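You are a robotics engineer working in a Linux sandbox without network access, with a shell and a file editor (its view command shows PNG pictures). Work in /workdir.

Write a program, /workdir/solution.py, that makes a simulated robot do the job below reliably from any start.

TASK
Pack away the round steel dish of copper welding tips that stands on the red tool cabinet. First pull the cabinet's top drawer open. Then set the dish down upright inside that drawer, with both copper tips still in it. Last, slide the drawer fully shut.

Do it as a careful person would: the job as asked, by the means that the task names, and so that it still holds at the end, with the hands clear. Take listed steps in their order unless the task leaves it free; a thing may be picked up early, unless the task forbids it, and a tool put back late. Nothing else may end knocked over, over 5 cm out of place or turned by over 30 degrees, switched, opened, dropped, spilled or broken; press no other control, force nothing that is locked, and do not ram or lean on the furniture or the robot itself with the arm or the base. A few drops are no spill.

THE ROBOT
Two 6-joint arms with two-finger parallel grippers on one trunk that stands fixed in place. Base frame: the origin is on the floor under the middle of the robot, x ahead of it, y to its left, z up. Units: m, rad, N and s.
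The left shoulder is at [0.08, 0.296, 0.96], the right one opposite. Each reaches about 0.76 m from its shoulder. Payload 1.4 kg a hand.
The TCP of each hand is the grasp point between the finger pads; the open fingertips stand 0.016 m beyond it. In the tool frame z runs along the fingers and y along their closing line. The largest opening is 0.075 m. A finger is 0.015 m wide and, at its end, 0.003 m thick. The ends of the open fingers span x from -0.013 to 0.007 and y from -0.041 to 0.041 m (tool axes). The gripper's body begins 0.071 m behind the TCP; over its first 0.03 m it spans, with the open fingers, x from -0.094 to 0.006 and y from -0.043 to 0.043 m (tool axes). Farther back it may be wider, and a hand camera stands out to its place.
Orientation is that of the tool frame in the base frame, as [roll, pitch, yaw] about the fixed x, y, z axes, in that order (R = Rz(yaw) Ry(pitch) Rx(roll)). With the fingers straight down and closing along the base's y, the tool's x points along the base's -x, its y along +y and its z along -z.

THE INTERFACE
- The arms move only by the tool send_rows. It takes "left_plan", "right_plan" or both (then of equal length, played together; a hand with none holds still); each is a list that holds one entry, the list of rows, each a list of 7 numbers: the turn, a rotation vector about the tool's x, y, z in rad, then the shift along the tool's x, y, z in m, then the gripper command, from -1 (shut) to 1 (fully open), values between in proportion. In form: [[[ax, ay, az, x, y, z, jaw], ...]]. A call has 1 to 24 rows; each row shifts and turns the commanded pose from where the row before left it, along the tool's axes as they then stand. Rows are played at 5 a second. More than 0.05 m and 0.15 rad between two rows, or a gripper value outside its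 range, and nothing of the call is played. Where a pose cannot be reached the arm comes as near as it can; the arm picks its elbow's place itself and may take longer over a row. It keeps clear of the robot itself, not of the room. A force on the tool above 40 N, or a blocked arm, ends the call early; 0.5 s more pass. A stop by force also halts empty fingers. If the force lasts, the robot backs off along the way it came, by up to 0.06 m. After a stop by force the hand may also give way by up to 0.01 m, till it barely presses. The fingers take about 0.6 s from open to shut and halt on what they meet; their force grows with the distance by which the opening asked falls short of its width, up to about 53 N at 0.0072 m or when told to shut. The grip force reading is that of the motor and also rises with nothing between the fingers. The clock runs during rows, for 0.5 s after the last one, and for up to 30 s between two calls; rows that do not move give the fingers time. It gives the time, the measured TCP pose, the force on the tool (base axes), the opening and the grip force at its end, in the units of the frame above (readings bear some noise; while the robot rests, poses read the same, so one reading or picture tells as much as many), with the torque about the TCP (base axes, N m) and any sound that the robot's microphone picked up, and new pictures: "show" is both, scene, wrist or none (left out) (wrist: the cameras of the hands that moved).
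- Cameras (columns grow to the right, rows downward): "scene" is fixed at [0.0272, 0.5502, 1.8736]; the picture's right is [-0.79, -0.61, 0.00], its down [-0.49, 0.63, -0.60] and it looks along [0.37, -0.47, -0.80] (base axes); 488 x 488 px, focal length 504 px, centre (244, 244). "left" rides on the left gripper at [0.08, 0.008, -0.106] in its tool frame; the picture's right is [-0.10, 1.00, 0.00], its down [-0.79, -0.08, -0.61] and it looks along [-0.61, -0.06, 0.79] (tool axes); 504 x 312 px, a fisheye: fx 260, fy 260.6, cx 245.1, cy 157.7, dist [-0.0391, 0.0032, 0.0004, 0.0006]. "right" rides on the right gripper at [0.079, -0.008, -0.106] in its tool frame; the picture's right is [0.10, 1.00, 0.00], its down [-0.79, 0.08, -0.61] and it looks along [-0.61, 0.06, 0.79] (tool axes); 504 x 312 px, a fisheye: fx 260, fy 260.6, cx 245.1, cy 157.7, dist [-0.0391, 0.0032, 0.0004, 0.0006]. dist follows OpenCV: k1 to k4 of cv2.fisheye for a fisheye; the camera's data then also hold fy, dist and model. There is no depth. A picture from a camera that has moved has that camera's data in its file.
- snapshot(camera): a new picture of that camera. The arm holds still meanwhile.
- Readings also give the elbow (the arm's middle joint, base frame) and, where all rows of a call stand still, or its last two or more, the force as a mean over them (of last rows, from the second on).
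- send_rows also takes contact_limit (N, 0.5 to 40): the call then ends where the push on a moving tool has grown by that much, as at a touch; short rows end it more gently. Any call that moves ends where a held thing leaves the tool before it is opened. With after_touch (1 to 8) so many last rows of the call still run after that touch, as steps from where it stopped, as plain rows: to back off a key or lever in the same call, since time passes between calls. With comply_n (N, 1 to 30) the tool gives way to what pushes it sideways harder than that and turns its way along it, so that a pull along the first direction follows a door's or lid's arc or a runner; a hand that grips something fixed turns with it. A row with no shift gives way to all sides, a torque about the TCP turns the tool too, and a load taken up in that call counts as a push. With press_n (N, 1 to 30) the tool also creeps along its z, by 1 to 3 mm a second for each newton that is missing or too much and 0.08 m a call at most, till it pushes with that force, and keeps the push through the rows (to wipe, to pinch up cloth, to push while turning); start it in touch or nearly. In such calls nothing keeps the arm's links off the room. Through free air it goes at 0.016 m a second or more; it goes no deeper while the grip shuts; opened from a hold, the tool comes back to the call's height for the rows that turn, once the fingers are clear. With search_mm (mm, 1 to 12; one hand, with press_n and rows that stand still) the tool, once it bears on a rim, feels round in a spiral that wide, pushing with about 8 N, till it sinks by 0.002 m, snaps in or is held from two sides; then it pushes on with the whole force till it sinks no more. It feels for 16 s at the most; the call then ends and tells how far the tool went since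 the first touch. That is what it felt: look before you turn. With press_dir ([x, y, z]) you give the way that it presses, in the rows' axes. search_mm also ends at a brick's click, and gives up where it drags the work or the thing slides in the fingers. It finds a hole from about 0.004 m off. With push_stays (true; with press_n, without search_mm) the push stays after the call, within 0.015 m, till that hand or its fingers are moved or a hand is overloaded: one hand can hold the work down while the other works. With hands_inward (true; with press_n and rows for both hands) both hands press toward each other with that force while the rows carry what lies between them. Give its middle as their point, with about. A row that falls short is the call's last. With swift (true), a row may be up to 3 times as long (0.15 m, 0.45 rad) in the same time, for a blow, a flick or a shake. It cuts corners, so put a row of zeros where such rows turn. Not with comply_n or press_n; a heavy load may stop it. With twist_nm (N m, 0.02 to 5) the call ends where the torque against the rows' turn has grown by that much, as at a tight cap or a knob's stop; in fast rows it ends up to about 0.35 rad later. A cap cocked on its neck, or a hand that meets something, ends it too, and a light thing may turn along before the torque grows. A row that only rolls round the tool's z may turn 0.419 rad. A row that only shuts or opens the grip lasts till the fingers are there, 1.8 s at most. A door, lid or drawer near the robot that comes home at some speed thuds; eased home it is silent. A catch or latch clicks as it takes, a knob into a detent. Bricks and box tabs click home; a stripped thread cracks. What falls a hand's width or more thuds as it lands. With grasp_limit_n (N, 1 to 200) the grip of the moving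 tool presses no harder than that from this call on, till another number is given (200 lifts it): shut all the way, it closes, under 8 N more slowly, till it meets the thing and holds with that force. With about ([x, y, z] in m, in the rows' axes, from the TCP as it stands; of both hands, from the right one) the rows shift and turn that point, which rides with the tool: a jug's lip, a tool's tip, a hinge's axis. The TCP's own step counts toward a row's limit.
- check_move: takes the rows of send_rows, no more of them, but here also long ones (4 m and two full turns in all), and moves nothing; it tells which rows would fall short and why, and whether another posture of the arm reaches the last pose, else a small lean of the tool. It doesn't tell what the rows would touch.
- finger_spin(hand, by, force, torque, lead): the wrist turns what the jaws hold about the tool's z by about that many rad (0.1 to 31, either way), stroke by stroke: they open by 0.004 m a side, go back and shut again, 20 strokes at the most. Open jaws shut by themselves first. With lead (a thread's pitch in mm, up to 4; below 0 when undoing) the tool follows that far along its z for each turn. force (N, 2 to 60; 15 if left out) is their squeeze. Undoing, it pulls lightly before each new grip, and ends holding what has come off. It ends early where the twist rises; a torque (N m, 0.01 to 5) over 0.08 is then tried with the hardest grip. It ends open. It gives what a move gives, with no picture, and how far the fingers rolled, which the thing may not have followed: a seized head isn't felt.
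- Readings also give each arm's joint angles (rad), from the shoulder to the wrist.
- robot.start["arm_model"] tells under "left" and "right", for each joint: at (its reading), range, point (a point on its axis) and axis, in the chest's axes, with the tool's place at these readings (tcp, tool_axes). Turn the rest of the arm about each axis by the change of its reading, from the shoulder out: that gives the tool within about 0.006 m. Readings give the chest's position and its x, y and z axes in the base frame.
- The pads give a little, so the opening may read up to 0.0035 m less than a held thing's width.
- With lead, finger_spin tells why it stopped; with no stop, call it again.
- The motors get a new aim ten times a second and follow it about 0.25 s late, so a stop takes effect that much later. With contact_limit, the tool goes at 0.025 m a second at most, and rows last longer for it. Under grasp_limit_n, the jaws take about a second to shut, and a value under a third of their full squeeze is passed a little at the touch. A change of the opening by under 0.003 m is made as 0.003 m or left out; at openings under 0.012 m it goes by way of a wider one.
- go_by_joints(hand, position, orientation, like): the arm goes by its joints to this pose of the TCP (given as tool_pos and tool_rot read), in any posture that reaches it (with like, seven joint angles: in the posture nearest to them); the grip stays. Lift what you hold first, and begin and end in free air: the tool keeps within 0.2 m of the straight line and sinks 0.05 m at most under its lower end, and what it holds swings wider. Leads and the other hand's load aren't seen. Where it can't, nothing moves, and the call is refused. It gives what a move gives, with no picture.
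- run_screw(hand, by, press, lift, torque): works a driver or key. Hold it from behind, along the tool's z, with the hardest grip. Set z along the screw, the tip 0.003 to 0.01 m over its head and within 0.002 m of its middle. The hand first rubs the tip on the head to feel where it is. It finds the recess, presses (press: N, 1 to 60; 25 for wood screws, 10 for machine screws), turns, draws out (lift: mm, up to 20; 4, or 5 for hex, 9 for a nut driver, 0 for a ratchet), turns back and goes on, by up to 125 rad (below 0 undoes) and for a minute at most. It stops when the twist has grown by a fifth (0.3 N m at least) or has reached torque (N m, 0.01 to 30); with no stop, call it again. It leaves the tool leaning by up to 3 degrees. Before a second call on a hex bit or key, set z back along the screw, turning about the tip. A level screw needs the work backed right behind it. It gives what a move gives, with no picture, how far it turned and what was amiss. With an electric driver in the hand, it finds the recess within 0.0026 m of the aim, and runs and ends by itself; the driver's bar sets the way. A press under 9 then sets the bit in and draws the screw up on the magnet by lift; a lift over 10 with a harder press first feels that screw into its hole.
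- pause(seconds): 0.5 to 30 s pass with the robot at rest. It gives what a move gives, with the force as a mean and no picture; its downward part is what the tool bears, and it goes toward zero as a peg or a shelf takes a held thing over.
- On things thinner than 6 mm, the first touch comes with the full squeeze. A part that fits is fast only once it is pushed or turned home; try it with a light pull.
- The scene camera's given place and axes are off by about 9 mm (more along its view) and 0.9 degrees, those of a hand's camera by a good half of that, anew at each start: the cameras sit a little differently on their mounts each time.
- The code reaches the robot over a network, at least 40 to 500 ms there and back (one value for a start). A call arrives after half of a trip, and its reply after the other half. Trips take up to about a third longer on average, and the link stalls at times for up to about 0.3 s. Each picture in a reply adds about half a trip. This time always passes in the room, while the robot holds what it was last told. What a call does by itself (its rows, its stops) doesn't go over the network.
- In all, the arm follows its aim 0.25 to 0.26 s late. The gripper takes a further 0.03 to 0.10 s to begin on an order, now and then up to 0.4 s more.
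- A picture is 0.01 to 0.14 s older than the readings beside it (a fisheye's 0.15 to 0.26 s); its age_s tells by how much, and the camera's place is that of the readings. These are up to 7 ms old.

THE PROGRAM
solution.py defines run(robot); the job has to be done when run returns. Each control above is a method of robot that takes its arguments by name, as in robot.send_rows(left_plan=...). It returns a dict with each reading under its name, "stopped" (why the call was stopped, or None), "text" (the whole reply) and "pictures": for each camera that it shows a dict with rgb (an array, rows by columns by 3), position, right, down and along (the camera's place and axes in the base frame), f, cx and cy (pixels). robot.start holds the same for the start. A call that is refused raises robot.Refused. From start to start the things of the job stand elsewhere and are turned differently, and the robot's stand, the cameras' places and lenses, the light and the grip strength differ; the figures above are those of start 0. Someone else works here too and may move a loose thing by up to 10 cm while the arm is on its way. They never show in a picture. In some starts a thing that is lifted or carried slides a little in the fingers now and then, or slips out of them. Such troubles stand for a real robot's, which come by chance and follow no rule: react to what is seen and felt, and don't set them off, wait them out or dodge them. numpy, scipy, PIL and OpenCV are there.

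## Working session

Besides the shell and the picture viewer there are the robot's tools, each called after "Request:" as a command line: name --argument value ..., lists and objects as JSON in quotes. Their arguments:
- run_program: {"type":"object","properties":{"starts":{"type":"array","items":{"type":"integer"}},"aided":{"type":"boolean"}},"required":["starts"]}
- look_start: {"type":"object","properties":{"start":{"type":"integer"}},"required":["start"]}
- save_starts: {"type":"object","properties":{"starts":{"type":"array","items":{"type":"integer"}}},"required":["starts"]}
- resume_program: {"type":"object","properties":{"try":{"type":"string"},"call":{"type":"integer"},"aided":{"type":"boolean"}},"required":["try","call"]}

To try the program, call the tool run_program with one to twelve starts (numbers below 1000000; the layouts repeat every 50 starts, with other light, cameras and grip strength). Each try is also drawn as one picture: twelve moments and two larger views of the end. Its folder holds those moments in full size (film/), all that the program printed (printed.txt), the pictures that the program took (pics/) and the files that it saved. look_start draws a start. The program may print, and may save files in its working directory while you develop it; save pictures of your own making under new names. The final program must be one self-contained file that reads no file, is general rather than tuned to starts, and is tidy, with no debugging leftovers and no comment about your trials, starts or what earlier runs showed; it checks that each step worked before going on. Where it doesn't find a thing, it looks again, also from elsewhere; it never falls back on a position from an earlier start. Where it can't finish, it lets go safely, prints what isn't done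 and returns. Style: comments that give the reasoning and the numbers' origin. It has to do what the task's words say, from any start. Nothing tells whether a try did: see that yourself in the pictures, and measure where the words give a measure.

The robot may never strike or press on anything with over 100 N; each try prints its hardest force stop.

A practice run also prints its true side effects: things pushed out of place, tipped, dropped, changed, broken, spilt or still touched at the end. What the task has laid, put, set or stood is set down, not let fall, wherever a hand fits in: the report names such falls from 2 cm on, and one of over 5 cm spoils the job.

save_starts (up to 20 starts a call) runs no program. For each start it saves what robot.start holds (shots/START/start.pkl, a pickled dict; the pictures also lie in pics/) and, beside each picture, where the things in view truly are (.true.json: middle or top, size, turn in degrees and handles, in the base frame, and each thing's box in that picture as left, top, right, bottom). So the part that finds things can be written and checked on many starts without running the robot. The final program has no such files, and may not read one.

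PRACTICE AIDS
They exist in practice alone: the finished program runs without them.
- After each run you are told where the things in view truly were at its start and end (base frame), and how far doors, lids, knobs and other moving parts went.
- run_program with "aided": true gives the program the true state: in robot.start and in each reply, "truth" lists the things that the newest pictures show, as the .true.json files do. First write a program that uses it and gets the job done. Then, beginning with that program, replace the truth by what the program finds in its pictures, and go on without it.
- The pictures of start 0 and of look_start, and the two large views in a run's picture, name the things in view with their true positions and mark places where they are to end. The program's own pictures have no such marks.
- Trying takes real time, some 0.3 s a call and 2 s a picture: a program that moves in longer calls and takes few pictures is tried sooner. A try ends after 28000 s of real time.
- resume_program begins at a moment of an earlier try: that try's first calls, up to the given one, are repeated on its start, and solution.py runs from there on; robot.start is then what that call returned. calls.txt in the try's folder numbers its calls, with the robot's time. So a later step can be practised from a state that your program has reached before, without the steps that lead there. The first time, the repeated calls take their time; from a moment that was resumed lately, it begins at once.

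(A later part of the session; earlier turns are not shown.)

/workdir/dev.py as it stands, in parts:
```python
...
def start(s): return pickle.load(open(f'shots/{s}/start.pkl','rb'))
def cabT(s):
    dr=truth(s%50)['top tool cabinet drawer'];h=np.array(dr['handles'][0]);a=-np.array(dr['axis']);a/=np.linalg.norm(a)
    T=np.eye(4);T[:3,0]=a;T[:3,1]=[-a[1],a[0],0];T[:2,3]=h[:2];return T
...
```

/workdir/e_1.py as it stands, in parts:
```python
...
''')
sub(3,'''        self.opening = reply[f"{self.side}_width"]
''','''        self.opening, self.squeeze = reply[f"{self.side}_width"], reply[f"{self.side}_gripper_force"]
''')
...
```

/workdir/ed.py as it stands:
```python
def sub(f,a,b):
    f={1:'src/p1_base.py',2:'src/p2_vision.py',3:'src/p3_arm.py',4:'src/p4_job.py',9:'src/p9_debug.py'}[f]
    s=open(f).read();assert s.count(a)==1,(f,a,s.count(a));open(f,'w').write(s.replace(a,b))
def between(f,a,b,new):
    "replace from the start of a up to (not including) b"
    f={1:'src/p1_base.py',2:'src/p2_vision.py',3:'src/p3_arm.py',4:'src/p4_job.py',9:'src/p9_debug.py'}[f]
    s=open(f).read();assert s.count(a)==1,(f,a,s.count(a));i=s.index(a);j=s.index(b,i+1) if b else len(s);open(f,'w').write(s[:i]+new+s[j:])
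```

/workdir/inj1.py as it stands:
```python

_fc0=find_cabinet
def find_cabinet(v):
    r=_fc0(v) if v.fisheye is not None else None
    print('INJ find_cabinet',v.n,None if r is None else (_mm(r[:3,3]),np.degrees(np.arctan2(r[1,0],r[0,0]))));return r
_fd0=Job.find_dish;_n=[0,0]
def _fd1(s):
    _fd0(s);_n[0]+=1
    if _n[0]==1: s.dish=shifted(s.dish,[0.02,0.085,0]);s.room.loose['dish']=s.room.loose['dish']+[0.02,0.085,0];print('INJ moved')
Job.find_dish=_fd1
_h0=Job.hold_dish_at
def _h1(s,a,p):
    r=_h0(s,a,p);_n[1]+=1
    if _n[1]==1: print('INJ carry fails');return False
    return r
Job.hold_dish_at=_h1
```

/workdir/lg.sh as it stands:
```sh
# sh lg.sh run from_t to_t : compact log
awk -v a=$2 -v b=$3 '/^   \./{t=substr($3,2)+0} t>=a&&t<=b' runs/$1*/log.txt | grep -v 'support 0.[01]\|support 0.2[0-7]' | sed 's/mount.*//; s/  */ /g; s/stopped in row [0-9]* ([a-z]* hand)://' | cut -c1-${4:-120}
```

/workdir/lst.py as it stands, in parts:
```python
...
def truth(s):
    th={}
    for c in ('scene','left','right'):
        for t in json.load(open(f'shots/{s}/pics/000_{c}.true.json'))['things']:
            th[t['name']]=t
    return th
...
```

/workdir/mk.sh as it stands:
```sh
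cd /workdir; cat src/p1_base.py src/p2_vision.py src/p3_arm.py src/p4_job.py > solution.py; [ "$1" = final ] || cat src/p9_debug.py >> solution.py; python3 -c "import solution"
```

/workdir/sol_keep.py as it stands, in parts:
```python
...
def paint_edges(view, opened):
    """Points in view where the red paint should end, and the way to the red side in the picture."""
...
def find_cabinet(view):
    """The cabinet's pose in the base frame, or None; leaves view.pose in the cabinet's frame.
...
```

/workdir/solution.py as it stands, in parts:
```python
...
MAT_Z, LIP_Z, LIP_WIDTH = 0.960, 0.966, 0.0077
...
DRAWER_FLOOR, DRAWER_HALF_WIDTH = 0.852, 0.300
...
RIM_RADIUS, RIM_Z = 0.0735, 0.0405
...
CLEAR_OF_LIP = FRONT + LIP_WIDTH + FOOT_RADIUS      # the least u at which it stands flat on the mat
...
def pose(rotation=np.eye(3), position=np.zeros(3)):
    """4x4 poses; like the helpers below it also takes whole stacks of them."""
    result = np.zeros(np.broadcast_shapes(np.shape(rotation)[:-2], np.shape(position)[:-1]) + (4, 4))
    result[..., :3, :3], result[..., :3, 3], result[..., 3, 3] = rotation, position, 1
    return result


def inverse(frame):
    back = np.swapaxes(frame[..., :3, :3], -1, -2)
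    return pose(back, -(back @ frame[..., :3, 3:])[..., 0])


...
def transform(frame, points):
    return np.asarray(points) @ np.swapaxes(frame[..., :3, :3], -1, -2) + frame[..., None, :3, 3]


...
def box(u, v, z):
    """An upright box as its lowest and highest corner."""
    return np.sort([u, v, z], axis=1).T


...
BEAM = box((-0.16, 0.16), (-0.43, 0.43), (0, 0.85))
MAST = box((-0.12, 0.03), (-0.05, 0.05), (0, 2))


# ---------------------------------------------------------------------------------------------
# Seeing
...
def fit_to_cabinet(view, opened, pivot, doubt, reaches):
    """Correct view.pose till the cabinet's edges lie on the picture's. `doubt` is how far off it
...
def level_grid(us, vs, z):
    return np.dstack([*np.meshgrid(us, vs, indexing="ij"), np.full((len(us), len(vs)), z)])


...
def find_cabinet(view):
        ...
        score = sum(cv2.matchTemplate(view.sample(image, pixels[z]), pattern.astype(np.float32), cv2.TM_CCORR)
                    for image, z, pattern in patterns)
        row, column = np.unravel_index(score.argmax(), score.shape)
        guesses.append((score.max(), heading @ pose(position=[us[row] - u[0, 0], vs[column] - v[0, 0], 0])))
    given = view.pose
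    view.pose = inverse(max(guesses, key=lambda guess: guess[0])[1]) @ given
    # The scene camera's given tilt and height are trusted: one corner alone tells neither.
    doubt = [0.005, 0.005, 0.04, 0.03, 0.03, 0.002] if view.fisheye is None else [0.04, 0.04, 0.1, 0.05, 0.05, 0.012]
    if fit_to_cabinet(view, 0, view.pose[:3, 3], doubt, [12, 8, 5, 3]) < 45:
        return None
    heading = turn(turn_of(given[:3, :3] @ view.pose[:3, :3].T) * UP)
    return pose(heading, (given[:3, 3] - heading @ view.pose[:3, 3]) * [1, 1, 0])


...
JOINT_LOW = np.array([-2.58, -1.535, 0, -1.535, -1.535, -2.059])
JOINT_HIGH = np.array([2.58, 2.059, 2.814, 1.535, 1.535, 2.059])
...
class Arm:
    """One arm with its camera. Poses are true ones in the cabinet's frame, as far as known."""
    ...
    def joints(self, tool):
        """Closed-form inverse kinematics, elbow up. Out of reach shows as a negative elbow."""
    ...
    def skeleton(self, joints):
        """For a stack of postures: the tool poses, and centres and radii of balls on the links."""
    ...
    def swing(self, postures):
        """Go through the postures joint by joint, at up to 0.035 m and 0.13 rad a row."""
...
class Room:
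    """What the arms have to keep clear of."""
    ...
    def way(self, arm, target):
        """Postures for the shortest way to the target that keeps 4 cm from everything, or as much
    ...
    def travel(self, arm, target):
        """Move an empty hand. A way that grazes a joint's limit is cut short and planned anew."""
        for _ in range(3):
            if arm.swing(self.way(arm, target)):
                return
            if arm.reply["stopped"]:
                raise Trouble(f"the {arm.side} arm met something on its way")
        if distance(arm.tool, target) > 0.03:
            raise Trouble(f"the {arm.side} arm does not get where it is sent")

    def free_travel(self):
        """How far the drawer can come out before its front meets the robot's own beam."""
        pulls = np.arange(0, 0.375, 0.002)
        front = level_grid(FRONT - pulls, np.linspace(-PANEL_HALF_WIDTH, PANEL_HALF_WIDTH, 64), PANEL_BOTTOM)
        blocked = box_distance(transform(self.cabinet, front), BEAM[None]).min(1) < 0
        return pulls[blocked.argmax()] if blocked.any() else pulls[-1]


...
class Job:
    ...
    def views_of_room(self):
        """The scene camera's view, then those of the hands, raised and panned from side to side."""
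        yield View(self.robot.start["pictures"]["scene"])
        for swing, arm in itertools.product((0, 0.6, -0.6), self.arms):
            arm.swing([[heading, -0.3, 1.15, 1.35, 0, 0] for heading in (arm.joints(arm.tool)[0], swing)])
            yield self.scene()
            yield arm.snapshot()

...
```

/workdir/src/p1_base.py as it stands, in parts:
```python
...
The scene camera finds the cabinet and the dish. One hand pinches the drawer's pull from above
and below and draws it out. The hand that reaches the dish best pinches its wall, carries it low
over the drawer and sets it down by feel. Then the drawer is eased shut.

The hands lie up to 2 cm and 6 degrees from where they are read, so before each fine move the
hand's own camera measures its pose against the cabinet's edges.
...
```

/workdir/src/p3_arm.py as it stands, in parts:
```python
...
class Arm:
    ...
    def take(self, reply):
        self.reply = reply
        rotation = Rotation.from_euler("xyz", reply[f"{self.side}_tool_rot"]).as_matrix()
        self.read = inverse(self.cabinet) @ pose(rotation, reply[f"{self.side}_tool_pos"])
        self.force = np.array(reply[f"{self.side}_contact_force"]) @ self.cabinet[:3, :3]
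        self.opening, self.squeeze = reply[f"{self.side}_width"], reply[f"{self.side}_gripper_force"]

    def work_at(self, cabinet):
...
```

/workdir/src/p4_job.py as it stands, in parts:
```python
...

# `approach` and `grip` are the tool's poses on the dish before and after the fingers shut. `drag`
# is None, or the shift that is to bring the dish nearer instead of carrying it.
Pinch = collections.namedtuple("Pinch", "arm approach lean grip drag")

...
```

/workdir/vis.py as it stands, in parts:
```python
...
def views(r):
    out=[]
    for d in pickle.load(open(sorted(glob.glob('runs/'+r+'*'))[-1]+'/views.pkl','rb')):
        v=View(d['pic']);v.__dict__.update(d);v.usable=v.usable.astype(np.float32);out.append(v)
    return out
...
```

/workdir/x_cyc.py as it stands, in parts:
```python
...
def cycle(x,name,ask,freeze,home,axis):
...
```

View /workdir/pics/z.png

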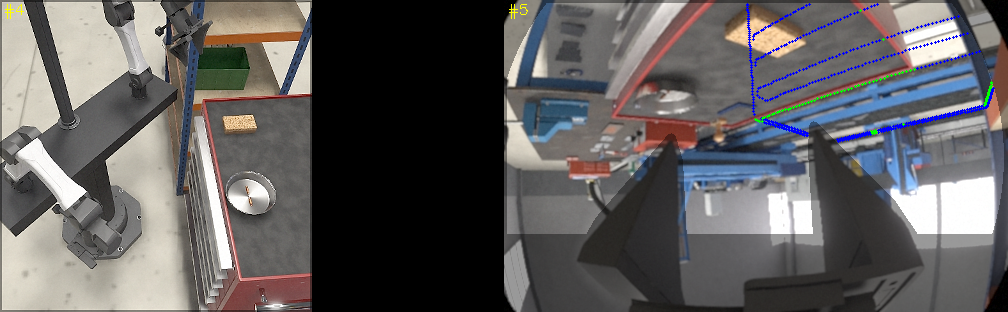

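```bash
cd /workdir && sh mk.sh && cat > t20.py <<'E'
from vis import *
for r in sys.argv[1:]:
  for v in views(r)[3:]:
    if v.fisheye is None or not hasattr(v,'agree') or v.n>20: continue
    v.pose=v.pose0
    if np.abs(v.read[0,3])<.5 and v.read[2,3]>1.1 and not v.fits:
        c=find_cabinet(v);n=len(paint_edges(v,0)[0]);T=cabT(int(r.split('start')[1]))
        print(r,v.n,v.agree,n,None if c is None else ((c-T)[:2,3]*1e3).round())
E
python3 t20.py 065_start3 065_start20 065_start36; sed -n 1,25p vis.py
```

```text
065_start3 5 74 557 [119. 394.]
065_start20 5 285 427 [ 38. -14.]
065_start36 5 74 557 [ 84. 429.]
import time,sys,pickle,glob
from dev import start,cabT,truth,mont,loadpic
exec(open('src/p1_base.py').read()+open('src/p2_vision.py').read())
np.set_printoptions(precision=1,suppress=True,linewidth=200)
def draw(v,op=0,dish=None,z=1.,gam=.7,txt=''):
    im=(255*(v.rgb[:,:,::-1]/255)**gam*(.6+.4*v.usable[...,None])).astype(np.uint8);im=cv2.resize(im,None,fx=z,fy=z,interpolation=cv2.INTER_CUBIC)
    def dots(P,c):
        if len(P):
          for q in v.project(P): cv2.circle(im,tuple(np.clip((q+.5)*z,-9,9999).astype(int).tolist()),1,c,-1)
    if op is not None: dots(paint_edges(v,op)[0],(255,0,0));dots(match_paint_edges(v,op,2)[0],(0,255,0))
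    if dish is not None: dots(transform(dish,ring(RIM_RADIUS,RIM_Z,48)[0]),(0,255,255));dots(transform(dish,ring(BOWL_RADIUS,BOWL_Z,24)[0]),(255,255,0))
    cv2.putText(im,txt,(3,14),0,.5,(0,255,255),1)
    return im
def views(r):
    out=[]
    for d in pickle.load(open(sorted(glob.glob('runs/'+r+'*'))[-1]+'/views.pkl','rb')):
        v=View(d['pic']);v.__dict__.update(d);v.usable=v.usable.astype(np.float32);out.append(v)
    return out
def sheet(ims,n,f='pics/z.png'):
    h=max(i.shape[0] for i in ims);w=max(i.shape[1] for i in ims)
    mont([cv2.copyMakeBorder(i,0,h-i.shape[0],0,w-i.shape[1],0) for i in ims],n,f)
if __name__=='__main__':
    Vs=views(sys.argv[1]);z=float(sys.argv[3]);sel=[Vs[int(a)] for a in sys.argv[4:]] or Vs[3:];mixed=len({v.fisheye is None for v in sel})>1
    sheet([draw(v,v.op,max(v.fits,key=lambda f:f[1])[0] if v.fits else None,z*(312/488 if mixed and v.fisheye is None else 1),txt='#%d'%v.n) for v in sel],int(sys.argv[2]))
```

```bash
cd /workdir && python3 - <<'E'
from ed import *
sub(2,'''    if fit_to_cabinet(view, 0, view.pose[:3, 3], doubt, [12, 8, 5, 3]) < 45:
        return None
''','''    agreeing = fit_to_cabinet(view, 0, view.pose[:3, 3], doubt, [12, 8, 5, 3])
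    # Nothing hides the cabinet from a hand: two thirds of its edges agree there, a sixth in a false fit.
    if agreeing < 45 or view.fisheye is not None and agreeing < 0.45 * len(paint_edges(view, 0)[0]):
        return None
''')
sub(4,"[heading, -0.3, 1.15, 1.35, 0, 0]","[heading, -0.2, 1.15, 1.42, 0, 0]")
E
sh mk.sh; cat inj1.py >> solution.py
```

```text
(no output)
```

Request:
run_program --starts '[36,1,45]' --aided true

```text
start 36: the program ran to its end; ended at 24 s after 18 calls; force stops 0; side effects: none; picture: runs/066_start36/film.png
truly, at the start (base frame, m): top tool cabinet drawer middle [0.673, 0.206, 0.872], slid to 0.0 (shut 0.0, open 0.375); steel parts dish middle [0.7, 0.106, 0.981], turned -45.0 degrees; sanding block middle [0.516, 0.332, 0.975], turned 45.0 degrees; new contact tip middle [0.686, 0.12, 0.977], turned -45.0 degrees; new contact tip middle [0.714, 0.092, 0.977], turned -45.0 degrees; second tool cabinet drawer middle [0.673, 0.206, 0.779], slid to 0.0 (shut 0.0, open 0.375); third tool cabinet drawer middle [0.673, 0.206, 0.685], slid to 0.0 (shut 0.0, open 0.375); vice handle middle [0.698, -0.603, 0.928], turned to 0.0 degrees (shut 0.0, open 8640.0)
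truly, at the end (base frame, m): top tool cabinet drawer middle [0.673, 0.206, 0.872], slid to 0.0 (shut 0.0, open 0.375); steel parts dish middle [0.7, 0.106, 0.981], turned -45.0 degrees; sanding block middle [0.516, 0.332, 0.975], turned 45.0 degrees; parts bin middle [0.227, 0.65, 0.86], turned -49.0 degrees
truly, parts that move: top tool cabinet drawer slides from 0 (shut) to 375 (open) mm: 0 at the start, 0 to 0 on the way, 0 at the end; second tool cabinet drawer slides from 0 (shut) to 375 (open) mm: 0 at the start, 0 to 0 on the way, 0 at the end; third tool cabinet drawer slides from 0 (shut) to 375 (open) mm: 0 at the start, 0 to 0 on the way, 0 at the end; vice handle turns from 0 (shut) to 8640 (open) degrees: 0 at the start, 0 to 0 on the way, 0 at the end
Not done: pull the top drawer open; set the dish down in it with both tips; slide the drawer shut (the left arm met something on its way).

start 1: the program ran to its end; ended at 326 s after 195 calls; force stops 0; side effects: none; picture: runs/066_start1/film.png
truly, at the start (base frame, m): top tool cabinet drawer middle [0.821, -0.13, 0.872], slid to 0.0 (shut 0.0, open 0.375); steel parts dish middle [0.814, -0.18, 0.981], turned -90.0 degrees; vice jaw middle [0.441, -0.72, 0.912], slid to 0.0 (shut 0.0, open 0.096); new contact tip middle [0.814, -0.2, 0.977], turned -90.0 degrees; vice handle middle [0.267, -0.72, 0.928], turned to 0.0 degrees (shut 0.0, open 8640.0); new contact tip middle [0.814, -0.16, 0.977], turned -90.0 degrees
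truly, at the end (base frame, m): top tool cabinet drawer middle [0.821, -0.13, 0.872], slid to 0.0 (shut 0.0, open 0.375); steel parts dish middle [0.844, -0.005, 0.873], turned -43.0 degrees; vice jaw middle [0.441, -0.72, 0.912], slid to 0.0 (shut 0.0, open 0.096); vice handle middle [0.267, -0.72, 0.928], turned to 0.0 degrees (shut 0.0, open 8640.0)
truly, parts that move: top tool cabinet drawer slides from 0 (shut) to 375 (open) mm: 0 at the start, 0 to 267.8 on the way, 0 at the end; vice jaw slides from 0 (shut) to 96 (open) mm: 0 at the start, 0 to 0 on the way, 0 at the end; vice handle turns from 0 (shut) to 8640 (open) degrees: 0 at the start, 0 to 0 on the way, 0 at the end; second tool cabinet drawer slides from 0 (shut) to 375 (open) mm: 0 at the start, 0 to 0 on the way, 0 at the end; third tool cabinet drawer slides from 0 (shut) to 375 (open) mm: 0 at the start, 0 to 0 on the way, 0 at the end; fourth tool cabinet drawer slides from 0 (shut) to 375 (open) mm: 0 at the start, 0 to 0 on the way, 0 at the end
Done: the dish stands in the shut top drawer with both tips in it.

start 45: the program ran to its end; ended at 161 s after 115 calls; force stops 0; side effects: none; picture: runs/066_start45/film.png
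truly, at the start (base frame, m): top tool cabinet drawer middle [0.673, 0.206, 0.872], slid to 0.0 (shut 0.0, open 0.375); steel parts dish middle [0.585, 0.221, 0.981], turned -45.0 degrees; sanding block middle [0.516, 0.332, 0.975], turned 45.0 degrees; new contact tip middle [0.571, 0.235, 0.977], turned -45.0 degrees; new contact tip middle [0.6, 0.206, 0.977], turned -45.0 degrees; second tool cabinet drawer middle [0.673, 0.206, 0.779], slid to 0.0 (shut 0.0, open 0.375); ink pad middle [0.819, 0.355, 0.966], turned -45.0 degrees; third tool cabinet drawer middle [0.673, 0.206, 0.685], slid to 0.0 (shut 0.0, open 0.375); vice handle middle [0.698, -0.603, 0.928], turned to 0.0 degrees (shut 0.0, open 8640.0); rubber stamp middle [0.925, 0.277, 0.999], turned -45.0 degrees
truly, at the end (base frame, m): top tool cabinet drawer middle [0.673, 0.206, 0.872], slid to 0.0 (shut 0.0, open 0.375); steel parts dish middle [0.689, 0.204, 0.873], turned -70.0 degrees; sanding block middle [0.516, 0.332, 0.975], turned 45.0 degrees; new contact tip middle [0.681, 0.221, 0.87], turned -70.0 degrees; new contact tip middle [0.697, 0.186, 0.87], turned -68.0 degrees; second tool cabinet drawer middle [0.673, 0.206, 0.779], slid to 0.0 (shut 0.0, open 0.375)
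truly, parts that move: top tool cabinet drawer slides from 0 (shut) to 375 (open) mm: 0 at the start, 0 to 260.6 on the way, 0 at the end; second tool cabinet drawer slides from 0 (shut) to 375 (open) mm: 0 at the start, 0 to 0 on the way, 0 at the end; third tool cabinet drawer slides from 0 (shut) to 375 (open) mm: 0 at the start, 0 to 0 on the way, 0 at the end; vice handle turns from 0 (shut) to 8640 (open) degrees: 0 at the start, 0 to 0 on the way, 0 at the end; fourth tool cabinet drawer slides from 0 (shut) to 375 (open) mm: 0 at the start, 0 to 0 on the way, 0 at the end
Done: the dish stands in the shut top drawer with both tips in it.
```

```bash
cd /workdir && sh lg.sh 066_start36 0 30 230 | grep -v 'TRUTH\|d \[0 0 0'; grep "INJ find.*array" runs/066_start1/log.txt runs/066_start45/log.txt | cut -c1-120; python3 t20.py 066_start36;  python3 vis.py 066_start36 2 1 5 7 9 11
```

```text
INJ find_cabinet 3 None
 . l t2 d [-178 1 94] at [ 322 299 1137] F [ 4 -1 5] w75.0 g0 x-0.2 sl 13 
INJ find_cabinet 4 None
INJ find_cabinet 5 None
 . r t8 d [-80 3 251] at [ 319 -301 1132] F [-2 0 -4] w75.0 g0 x0.5 sl 12 
INJ find_cabinet 6 None
INJ find_cabinet 7 None
 . l t13 d [-50 145 -1] at [ 304 384 1152] F [ 18 -32 8] w72.6 g0 x0.5 sl 13 ['the left forearm leant on something, up to 21 N']
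INJ find_cabinet 8 None
INJ find_cabinet 9 None
 . r t18 d [-46 146 2] at [ 270 -154 1137] F [ 0 -2 -1] w75.0 g0 x0.7 sl 11 ['the left forearm leant on something, up to 22 N']
INJ find_cabinet 10 None
INJ find_cabinet 11 (array([569, 88, 0]), np.float64(43.3632090081957))
seen_opening #12 0.001
fit_dish #12 [107 -78 960] tilt [-0.1 -0.1] support 0.68
fit_dish #12 [ 82 -97 966] tilt [ 7.6 -0. ] support 0.34
 . l t24 d [ 34 -66 -91] at [ 34 399 1125] F [-4 0 -4] w75.0 g0 x-0.0 sl 30 ['the left forearm leant on something, up to 22 N', ' the arm was blocked; the commanded pose is now the measured one']
Not done: pull the top drawer open; set the dish down in it with both tips; slide the drawer shut (the left arm met something on its way).
runs/066_start1/log.txt:INJ find_cabinet 5 (array([ 684, -120,    0]), np.float64(1.9400121842765514))
runs/066_start45/log.txt:INJ find_cabinet 5 (array([572, 103,   0]), np.float64(47.466937879089244))
066_start36 5 50 530 None
066_start36 7 282 686 None
066_start36 9 87 715 None
066_start36 11 512 613 [12. -3.]
```

View /workdir/pics/z.png

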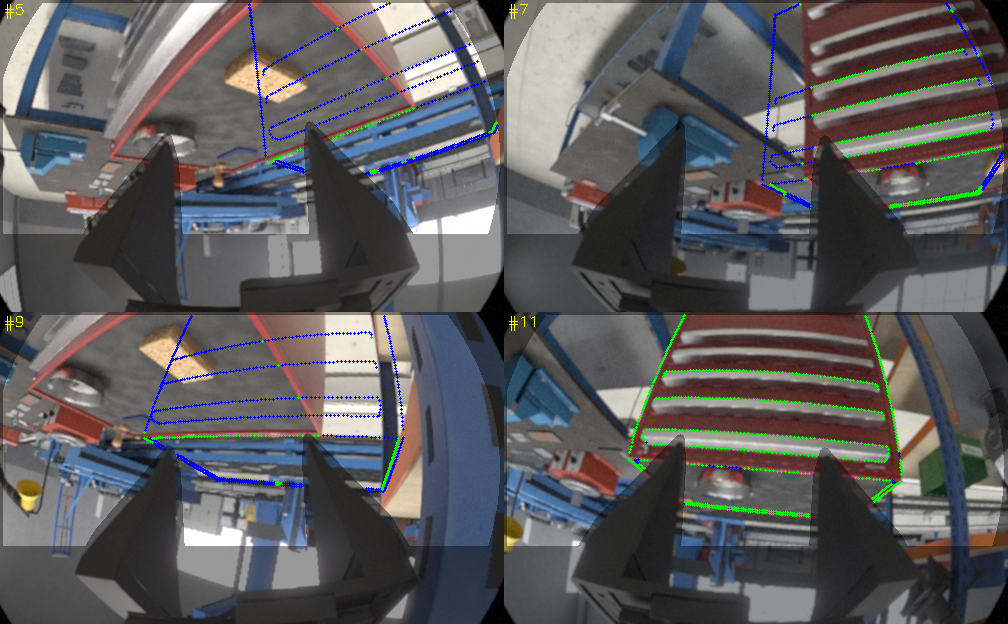

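```bash
cd /workdir && python3 - <<'E'
from ed import *
sub(2,'''two thirds of its edges agree there, a sixth in a false fit.''','''two thirds of its edges agree, up to 0.4 in a false fit.''')
sub(2,"agreeing < 0.45 *","agreeing < 0.55 *")
sub(4,'''raised and panned from side to side."""''','''raised and panned towards the middle:
        outward stands furniture that is not yet known."""''')
sub(4,'''        for swing, arm in itertools.product((0, 0.6, -0.6), self.arms):
            arm.swing([[heading, -0.2, 1.15, 1.42, 0, 0] for heading in (arm.joints(arm.tool)[0], swing)])
''','''        for pan, arm in itertools.product((0, 0.35, 0.7), self.arms):
            swings = arm.joints(arm.tool)[0], -pan * np.sign(arm.foot[1])
            arm.swing([[swing, -0.2, 1.15, 1.42, 0, 0] for swing in swings])
''')
E
sh mk.sh; cat inj1.py >> solution.py; sh lg.sh 066_start1 0 330 100 | grep -n 'INJ\|plan_pick\|held\|RELEASE' | cut -c1-100
```

```text
2:INJ find_cabinet 3 None
4:INJ find_cabinet 4 None
6:INJ find_cabinet 5 (array([ 684, -120, 0]), np.float64(1.9400121842765514))
28:INJ moved
29:plan_pick ('right', 'r63.2 z28.3 az-150 flare63.0 twist-3.3 slant6.5 roll1', 'DRAG[-50 -38]')
39:plan_pick ('right', 'r63.5 z28.3 az-158 flare57.0 twist-3.9 slant6.1 roll1', 'DRAG[-61 -22]')
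47:plan_pick ('right', 'r63.5 z28.3 az-158 flare57.0 twist-3.9 slant6.1 roll1', 'DRAG[-62 -21]')
69:plan_pick ('right', 'r63.5 z28.3 az-158 flare57.0 twist-3.9 slant6.1 roll1', 'DRAG[-59 -21]')
76:plan_pick ('right', 'r63.5 z28.3 az-158 flare57.0 twist-3.9 slant6.1 roll1', 'DRAG[-60 -21]')
111:RELEASE
122:plan_pick ('right', 'r68.5 z33.7 az151 flare33.0 twist5.6 slant-33.5 roll-1', '')
130:plan_pick ('right', 'r68.5 z33.4 az158 flare36.0 twist5.4 slant-21.9 roll-1', '')
162:held r69.3 z36.0 az160 flare21.4 twist8.6 slant-18.5 roll-1
169:held r70.5 z38.5 az159 flare20.0 twist7.4 slant-15.6 roll-1
170:INJ carry fails
181:RELEASE
192:plan_pick ('right', 'r68.5 z33.7 az151 flare33.0 twist5.6 slant-39.4 roll-1', '')
199:plan_pick ('right', 'r68.5 z33.7 az151 flare33.0 twist5.6 slant-39.4 roll-1', '')
228:held r68.1 z37.0 az148 flare28.8 twist15.6 slant-40.6 roll-1
237:held r69.3 z38.3 az148 flare28.8 twist14.2 slant-41.1 roll-1
244:held r69.6 z38.9 az148 flare28.4 twist14.4 slant-40.7 roll-1
252:held r70.8 z39.5 az149 flare28.9 twist12.0 slant-41.6 roll-1
264:RELEASE
```

Request:
run_program --starts '[36,9]' --aided true

```text
start 36: the program ran to its end; ended at 249 s after 175 calls; force stops 0; side effects: none; picture: runs/067_start36/film.png
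truly, at the start (base frame, m): top tool cabinet drawer middle [0.673, 0.206, 0.872], slid to 0.0 (shut 0.0, open 0.375); steel parts dish middle [0.7, 0.106, 0.981], turned -45.0 degrees; sanding block middle [0.516, 0.332, 0.975], turned 45.0 degrees; new contact tip middle [0.686, 0.12, 0.977], turned -45.0 degrees; new contact tip middle [0.714, 0.092, 0.977], turned -45.0 degrees; second tool cabinet drawer middle [0.673, 0.206, 0.779], slid to 0.0 (shut 0.0, open 0.375); third tool cabinet drawer middle [0.673, 0.206, 0.685], slid to 0.0 (shut 0.0, open 0.375); vice handle middle [0.698, -0.603, 0.928], turned to 0.0 degrees (shut 0.0, open 8640.0)
truly, at the end (base frame, m): top tool cabinet drawer middle [0.673, 0.206, 0.872], slid to 0.0 (shut 0.0, open 0.375); steel parts dish middle [0.674, 0.215, 0.873], turned -74.0 degrees; sanding block middle [0.516, 0.332, 0.975], turned 45.0 degrees; new contact tip middle [0.676, 0.199, 0.87], turned -78.0 degrees; new contact tip middle [0.668, 0.233, 0.87], turned -75.0 degrees
truly, parts that move: top tool cabinet drawer slides from 0 (shut) to 375 (open) mm: 0 at the start, 0 to 269.9 on the way, 0 at the end; second tool cabinet drawer slides from 0 (shut) to 375 (open) mm: 0 at the start, 0 to 0 on the way, 0 at the end; third tool cabinet drawer slides from 0 (shut) to 375 (open) mm: 0 at the start, 0 to 0 on the way, 0 at the end; vice handle turns from 0 (shut) to 8640 (open) degrees: 0 at the start, 0 to 0 on the way, 0 at the end; fourth tool cabinet drawer slides from 0 (shut) to 375 (open) mm: 0 at the start, 0 to 0 on the way, 0 at the end
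Done: the dish stands in the shut top drawer with both tips in it.

start 9: the program ran to its end; ended at 229 s after 170 calls; force stops 0; side effects: none; picture: runs/067_start9/film.png
truly, at the start (base frame, m): top tool cabinet drawer middle [0.814, 0.206, 0.872], slid to 0.0 (shut 0.0, open 0.375); steel parts dish middle [0.787, 0.161, 0.981], turned -45.0 degrees; sanding block middle [0.658, 0.332, 0.975], turned 45.0 degrees; parts bin middle [0.368, 0.65, 0.86], turned -49.0 degrees
truly, at the end (base frame, m): top tool cabinet drawer middle [0.814, 0.206, 0.872], slid to -0.0 (shut 0.0, open 0.375); steel parts dish middle [0.795, 0.246, 0.873], turned -61.0 degrees; sanding block middle [0.658, 0.332, 0.975], turned 45.0 degrees
truly, parts that move: top tool cabinet drawer slides from 0 (shut) to 375 (open) mm: 0 at the start, 0 to 270 on the way, -0 at the end; second tool cabinet drawer slides from 0 (shut) to 375 (open) mm: 0 at the start, 0 to 0 on the way, 0 at the end; third tool cabinet drawer slides from 0 (shut) to 375 (open) mm: 0 at the start, 0 to 0 on the way, 0 at the end; fourth tool cabinet drawer slides from 0 (shut) to 375 (open) mm: 0 at the start, 0 to 0 on the way, 0 at the end
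Done: the dish stands in the shut top drawer with both tips in it.
```

```bash
cd /workdir && python3 - <<'E'
from ed import *
sub(3,'''        for _ in range(3):
            if arm.swing(self.way(arm, target)):
                return
            if arm.reply["stopped"]:
''','''        start = arm.joints(arm.tool)
        for _ in range(3):
            if arm.swing(self.way(arm, target)):
                return
            if arm.reply["stopped"]:
                arm.swing([(arm.joints(arm.tool) + start) / 2])     # rather than stay leaning on it
''')
E
sh mk.sh final; python3 - <<'E'
import sys;sys.path.insert(0,'/workdir')
from solution import *
from dev import cabT,truth
import collections
D=collections.defaultdict(list)
for s in range(50):
    try: C=cabT(s)
    except Exception as e: continue
    d=transform(inverse(C),[truth(s)['steel parts dish']['centre']])[0]
    D[(round(Room(C,[]).free_travel(),3),round(C[0,3],2),round(C[1,3],2),round(np.degrees(np.arctan2(C[1,0],C[0,0]))))].append('%d(%d,%d)'%(s,d[0]*100,d[1]*100))
for k in sorted(D): print([float(x) for x in k],*D[k])
E
```

```text
[0.062, 0.38, 0.46, 90.0] 34(11,3)
[0.112, 0.33, 0.51, 90.0] 39(18,-4)
[0.23, 0.52, 0.13, 45.0] 3(11,7) 20(11,-7) 24(11,-9) 28(11,3) 31(11,-8) 32(11,0)
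[0.28, 0.56, 0.09, 45.0] 7(11,0) 15(15,-5) 18(11,2) 23(11,-9) 25(11,0) 27(11,-8) 33(11,-7) 35(17,-5) 36(11,-9) 37(14,-5) 38(11,0) 41(11,0) 42(11,1) 44(11,5) 45(11,7) 46(11,1) 48(11,5) 49(11,7)
[0.28, 0.56, 0.16, 45.0] 5(11,0) 11(15,-5) 16(11,3) 21(11,0) 22(11,4) 26(11,3)
[0.332, 0.59, 0.06, 45.0] 19(11,-8) 30(17,-4)
[0.332, 0.59, 0.13, 45.0] 0(15,-4) 6(11,1) 8(11,8)
[0.374, 0.63, 0.02, 45.0] 10(11,7) 12(11,7) 13(18,-5) 40(11,2)
[0.374, 0.63, 0.09, 45.0] 4(11,-9) 29(11,6)
[0.374, 0.66, -0.13, 0.0] 1(15,-4)
[0.374, 0.7, 0.09, 45.0] 2(11,0) 9(11,-1) 14(11,1) 17(11,0) 43(11,0) 47(11,0)
```

```bash
cd /workdir && python3 - <<'E'
from ed import *
sub(1,'''and below and draws it out. The hand that reaches the dish best pinches its wall, carries it low
over the drawer and sets it down by feel. Then the drawer is eased shut.
''','''and below and draws it out. The hand that reaches the dish best pinches its wall, carries it low
over the drawer and sets it down by feel; a dish at the edge of reach is first dragged nearer.
Once the dish is seen standing in the drawer with both tips, the drawer is eased shut.
''')
sub(4,'''# `approach` and `grip` are the tool's poses on the dish before and after the fingers shut. `drag`
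# is None, or the shift that is to bring the dish nearer instead of carrying it.
''','''# `approach` and `grip` are the tool's poses on the dish before and after the fingers shut; in the
# first they lie flatter than the wall by `lean`. `drag` is None, or the shift that is to bring the
# dish nearer instead of carrying it.
''')
sub(3,'''        self.opening, self.squeeze = reply[f"{self.side}_width"], reply[f"{self.side}_gripper_force"]
''','''        self.opening = reply[f"{self.side}_width"]
''')
E
cat > mk.sh <<'E'
cd /workdir; python3 - "$1" <<'P'
import sys
s='\n\n\n'.join(open('src/'+f).read().strip('\n') for f in ('p1_base.py','p2_vision.py','p3_arm.py','p4_job.py'))+'\n'
open('solution.py','w').write(s if sys.argv[1]=='final' else s+open('src/p9_debug.py').read())
P
python3 -c "import solution"
E
sh mk.sh final; grep -c squeeze src/p*.py; awk 'length>120{print FILENAME":"FNR": "length}' solution.py | wc -l;  awk 'length>120{print FNR": "$0}' solution.py; python3 - <<'E'
import re,ast,collections
s=open('/workdir/solution.py').read();c=collections.Counter(re.findall(r'\w+',s))
t=ast.parse(s);names=set()
for n in ast.walk(t):
    if isinstance(n,(ast.FunctionDef,ast.ClassDef)): names.add(n.name)
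    if isinstance(n,ast.Name) and isinstance(n.ctx,ast.Store): names.add(n.id)
    if isinstance(n,ast.Attribute) and isinstance(n.ctx,ast.Store): names.add(n.attr)
print([n for n in names if c[n]==1])
E
```

```text
src/p1_base.py:0
src/p2_vision.py:0
src/p3_arm.py:0
src/p4_job.py:0
src/p9_debug.py:0
6
498:     orange = (red - blue > saturation * (red + green + blue + 60)) & (green - blue > 0.25 * (red - blue)) & (red > green)
792:         vias = np.clip(start + (end - start) * random.uniform(size=(400, 1)) + detours, JOINT_LOW + 0.15, JOINT_HIGH - 0.15)
892:         self.viewpoints = itertools.cycle([None] + [[0.17, v, MAT_Z] for v in (0, 0.15, -0.15)] + [[-0.08, 0, DRAWER_FLOOR]])
953:             self.room.loose["dish"] = box((-RIM_RADIUS, RIM_RADIUS), (-RIM_RADIUS, RIM_RADIUS), (0, RIM_Z)) + dish[:3, 3]
1010:             postures = np.array([[swing, -0.3, 1.65, 0.8, 0, np.clip(now[5], -1.7, 1.7)] for swing in np.linspace(-1.5, 1.5, 31)])
1136:         ends = level_grid(np.arange(CLEAR_OF_LIP + 0.012, 0.3, 0.01), np.arange(-0.24, 0.245, 0.005), start[2]).reshape(-1, 3)
['run']
```

```bash
cd /workdir && python3 - <<'E'
from ed import *
sub(2,'''    orange = (red - blue > saturation * (red + green + blue + 60)) & (green - blue > 0.25 * (red - blue)) & (red > green)
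''','''    hue_fits = (green - blue > 0.25 * (red - blue)) & (red > green)     # between the paint's red and yellow
    orange = hue_fits & (red - blue > saturation * (red + green + blue + 60))
''')
sub(3,'''        vias = np.clip(start + (end - start) * random.uniform(size=(400, 1)) + detours, JOINT_LOW + 0.15, JOINT_HIGH - 0.15)
''','''        direct = start + (end - start) * random.uniform(size=(400, 1))
        vias = np.clip(direct + detours, JOINT_LOW + 0.15, JOINT_HIGH - 0.15)
''')
sub(4,'''        self.viewpoints = itertools.cycle([None] + [[0.17, v, MAT_Z] for v in (0, 0.15, -0.15)] + [[-0.08, 0, DRAWER_FLOOR]])
''','''        self.viewpoints = itertools.cycle(VIEWPOINTS)
''')
sub(4,'''
# `approach` and `grip` are''','''
# Where to look for the dish: with the scene camera (None), then with a hand at the mat and the drawer.
VIEWPOINTS = [None, [0.17, 0, MAT_Z], [0.17, 0.15, MAT_Z], [0.17, -0.15, MAT_Z], [-0.08, 0, DRAWER_FLOOR]]
# Shoulder, elbow, wrist pitch and yaw that put the hand 0.25 m ahead of the shoulder, 0.1 and 0.17 m over the mat.
FOLDED, LOOKING_OUT = (-0.3, 1.65, 0.8, 0), (-0.2, 1.15, 1.42, 0)

# `approach` and `grip` are''')
sub(4,"[[swing, -0.2, 1.15, 1.42, 0, 0] for","[[swing, *LOOKING_OUT, 0] for")
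sub(4,"[[swing, -0.3, 1.65, 0.8, 0, np.clip","[[swing, *FOLDED, np.clip")
sub(4,'''box((-RIM_RADIUS, RIM_RADIUS), (-RIM_RADIUS, RIM_RADIUS), (0, RIM_Z)) + dish[:3, 3]''','''DISH_BOX + dish[:3, 3]''')
sub(1,'''MAST = box((-0.12, 0.03), (-0.05, 0.05), (0, 2))
''','''MAST = box((-0.12, 0.03), (-0.05, 0.05), (0, 2))

DISH_BOX = box((-RIM_RADIUS, RIM_RADIUS), (-RIM_RADIUS, RIM_RADIUS), (0, RIM_Z))
''')
sub(4,'''        ends = level_grid(np.arange(CLEAR_OF_LIP + 0.012, 0.3, 0.01), np.arange(-0.24, 0.245, 0.005), start[2]).reshape(-1, 3)
''','''        us, vs = np.arange(CLEAR_OF_LIP + 0.012, 0.3, 0.01), np.arange(-0.24, 0.245, 0.005)
        ends = level_grid(us, vs, start[2]).reshape(-1, 3)
''')
E
sh mk.sh final; python3 - <<'E'
import sys;sys.path.insert(0,'/workdir')
from solution import *
from dev import start
class R: start=start(0)
a=Arm(R,'left')
for p in (FOLDED,LOOKING_OUT): print(a.skeleton(np.array([[0,*p,0]]))[0][0][:3,3],a.foot)
E
cp solution.py sol_final1.py; sh mk.sh
```

```text
[0.38028662 0.3001     1.06156271] [0.0602 0.3001 0.9599]
[0.31683182 0.3001     1.13570616] [0.0602 0.3001 0.9599]
```

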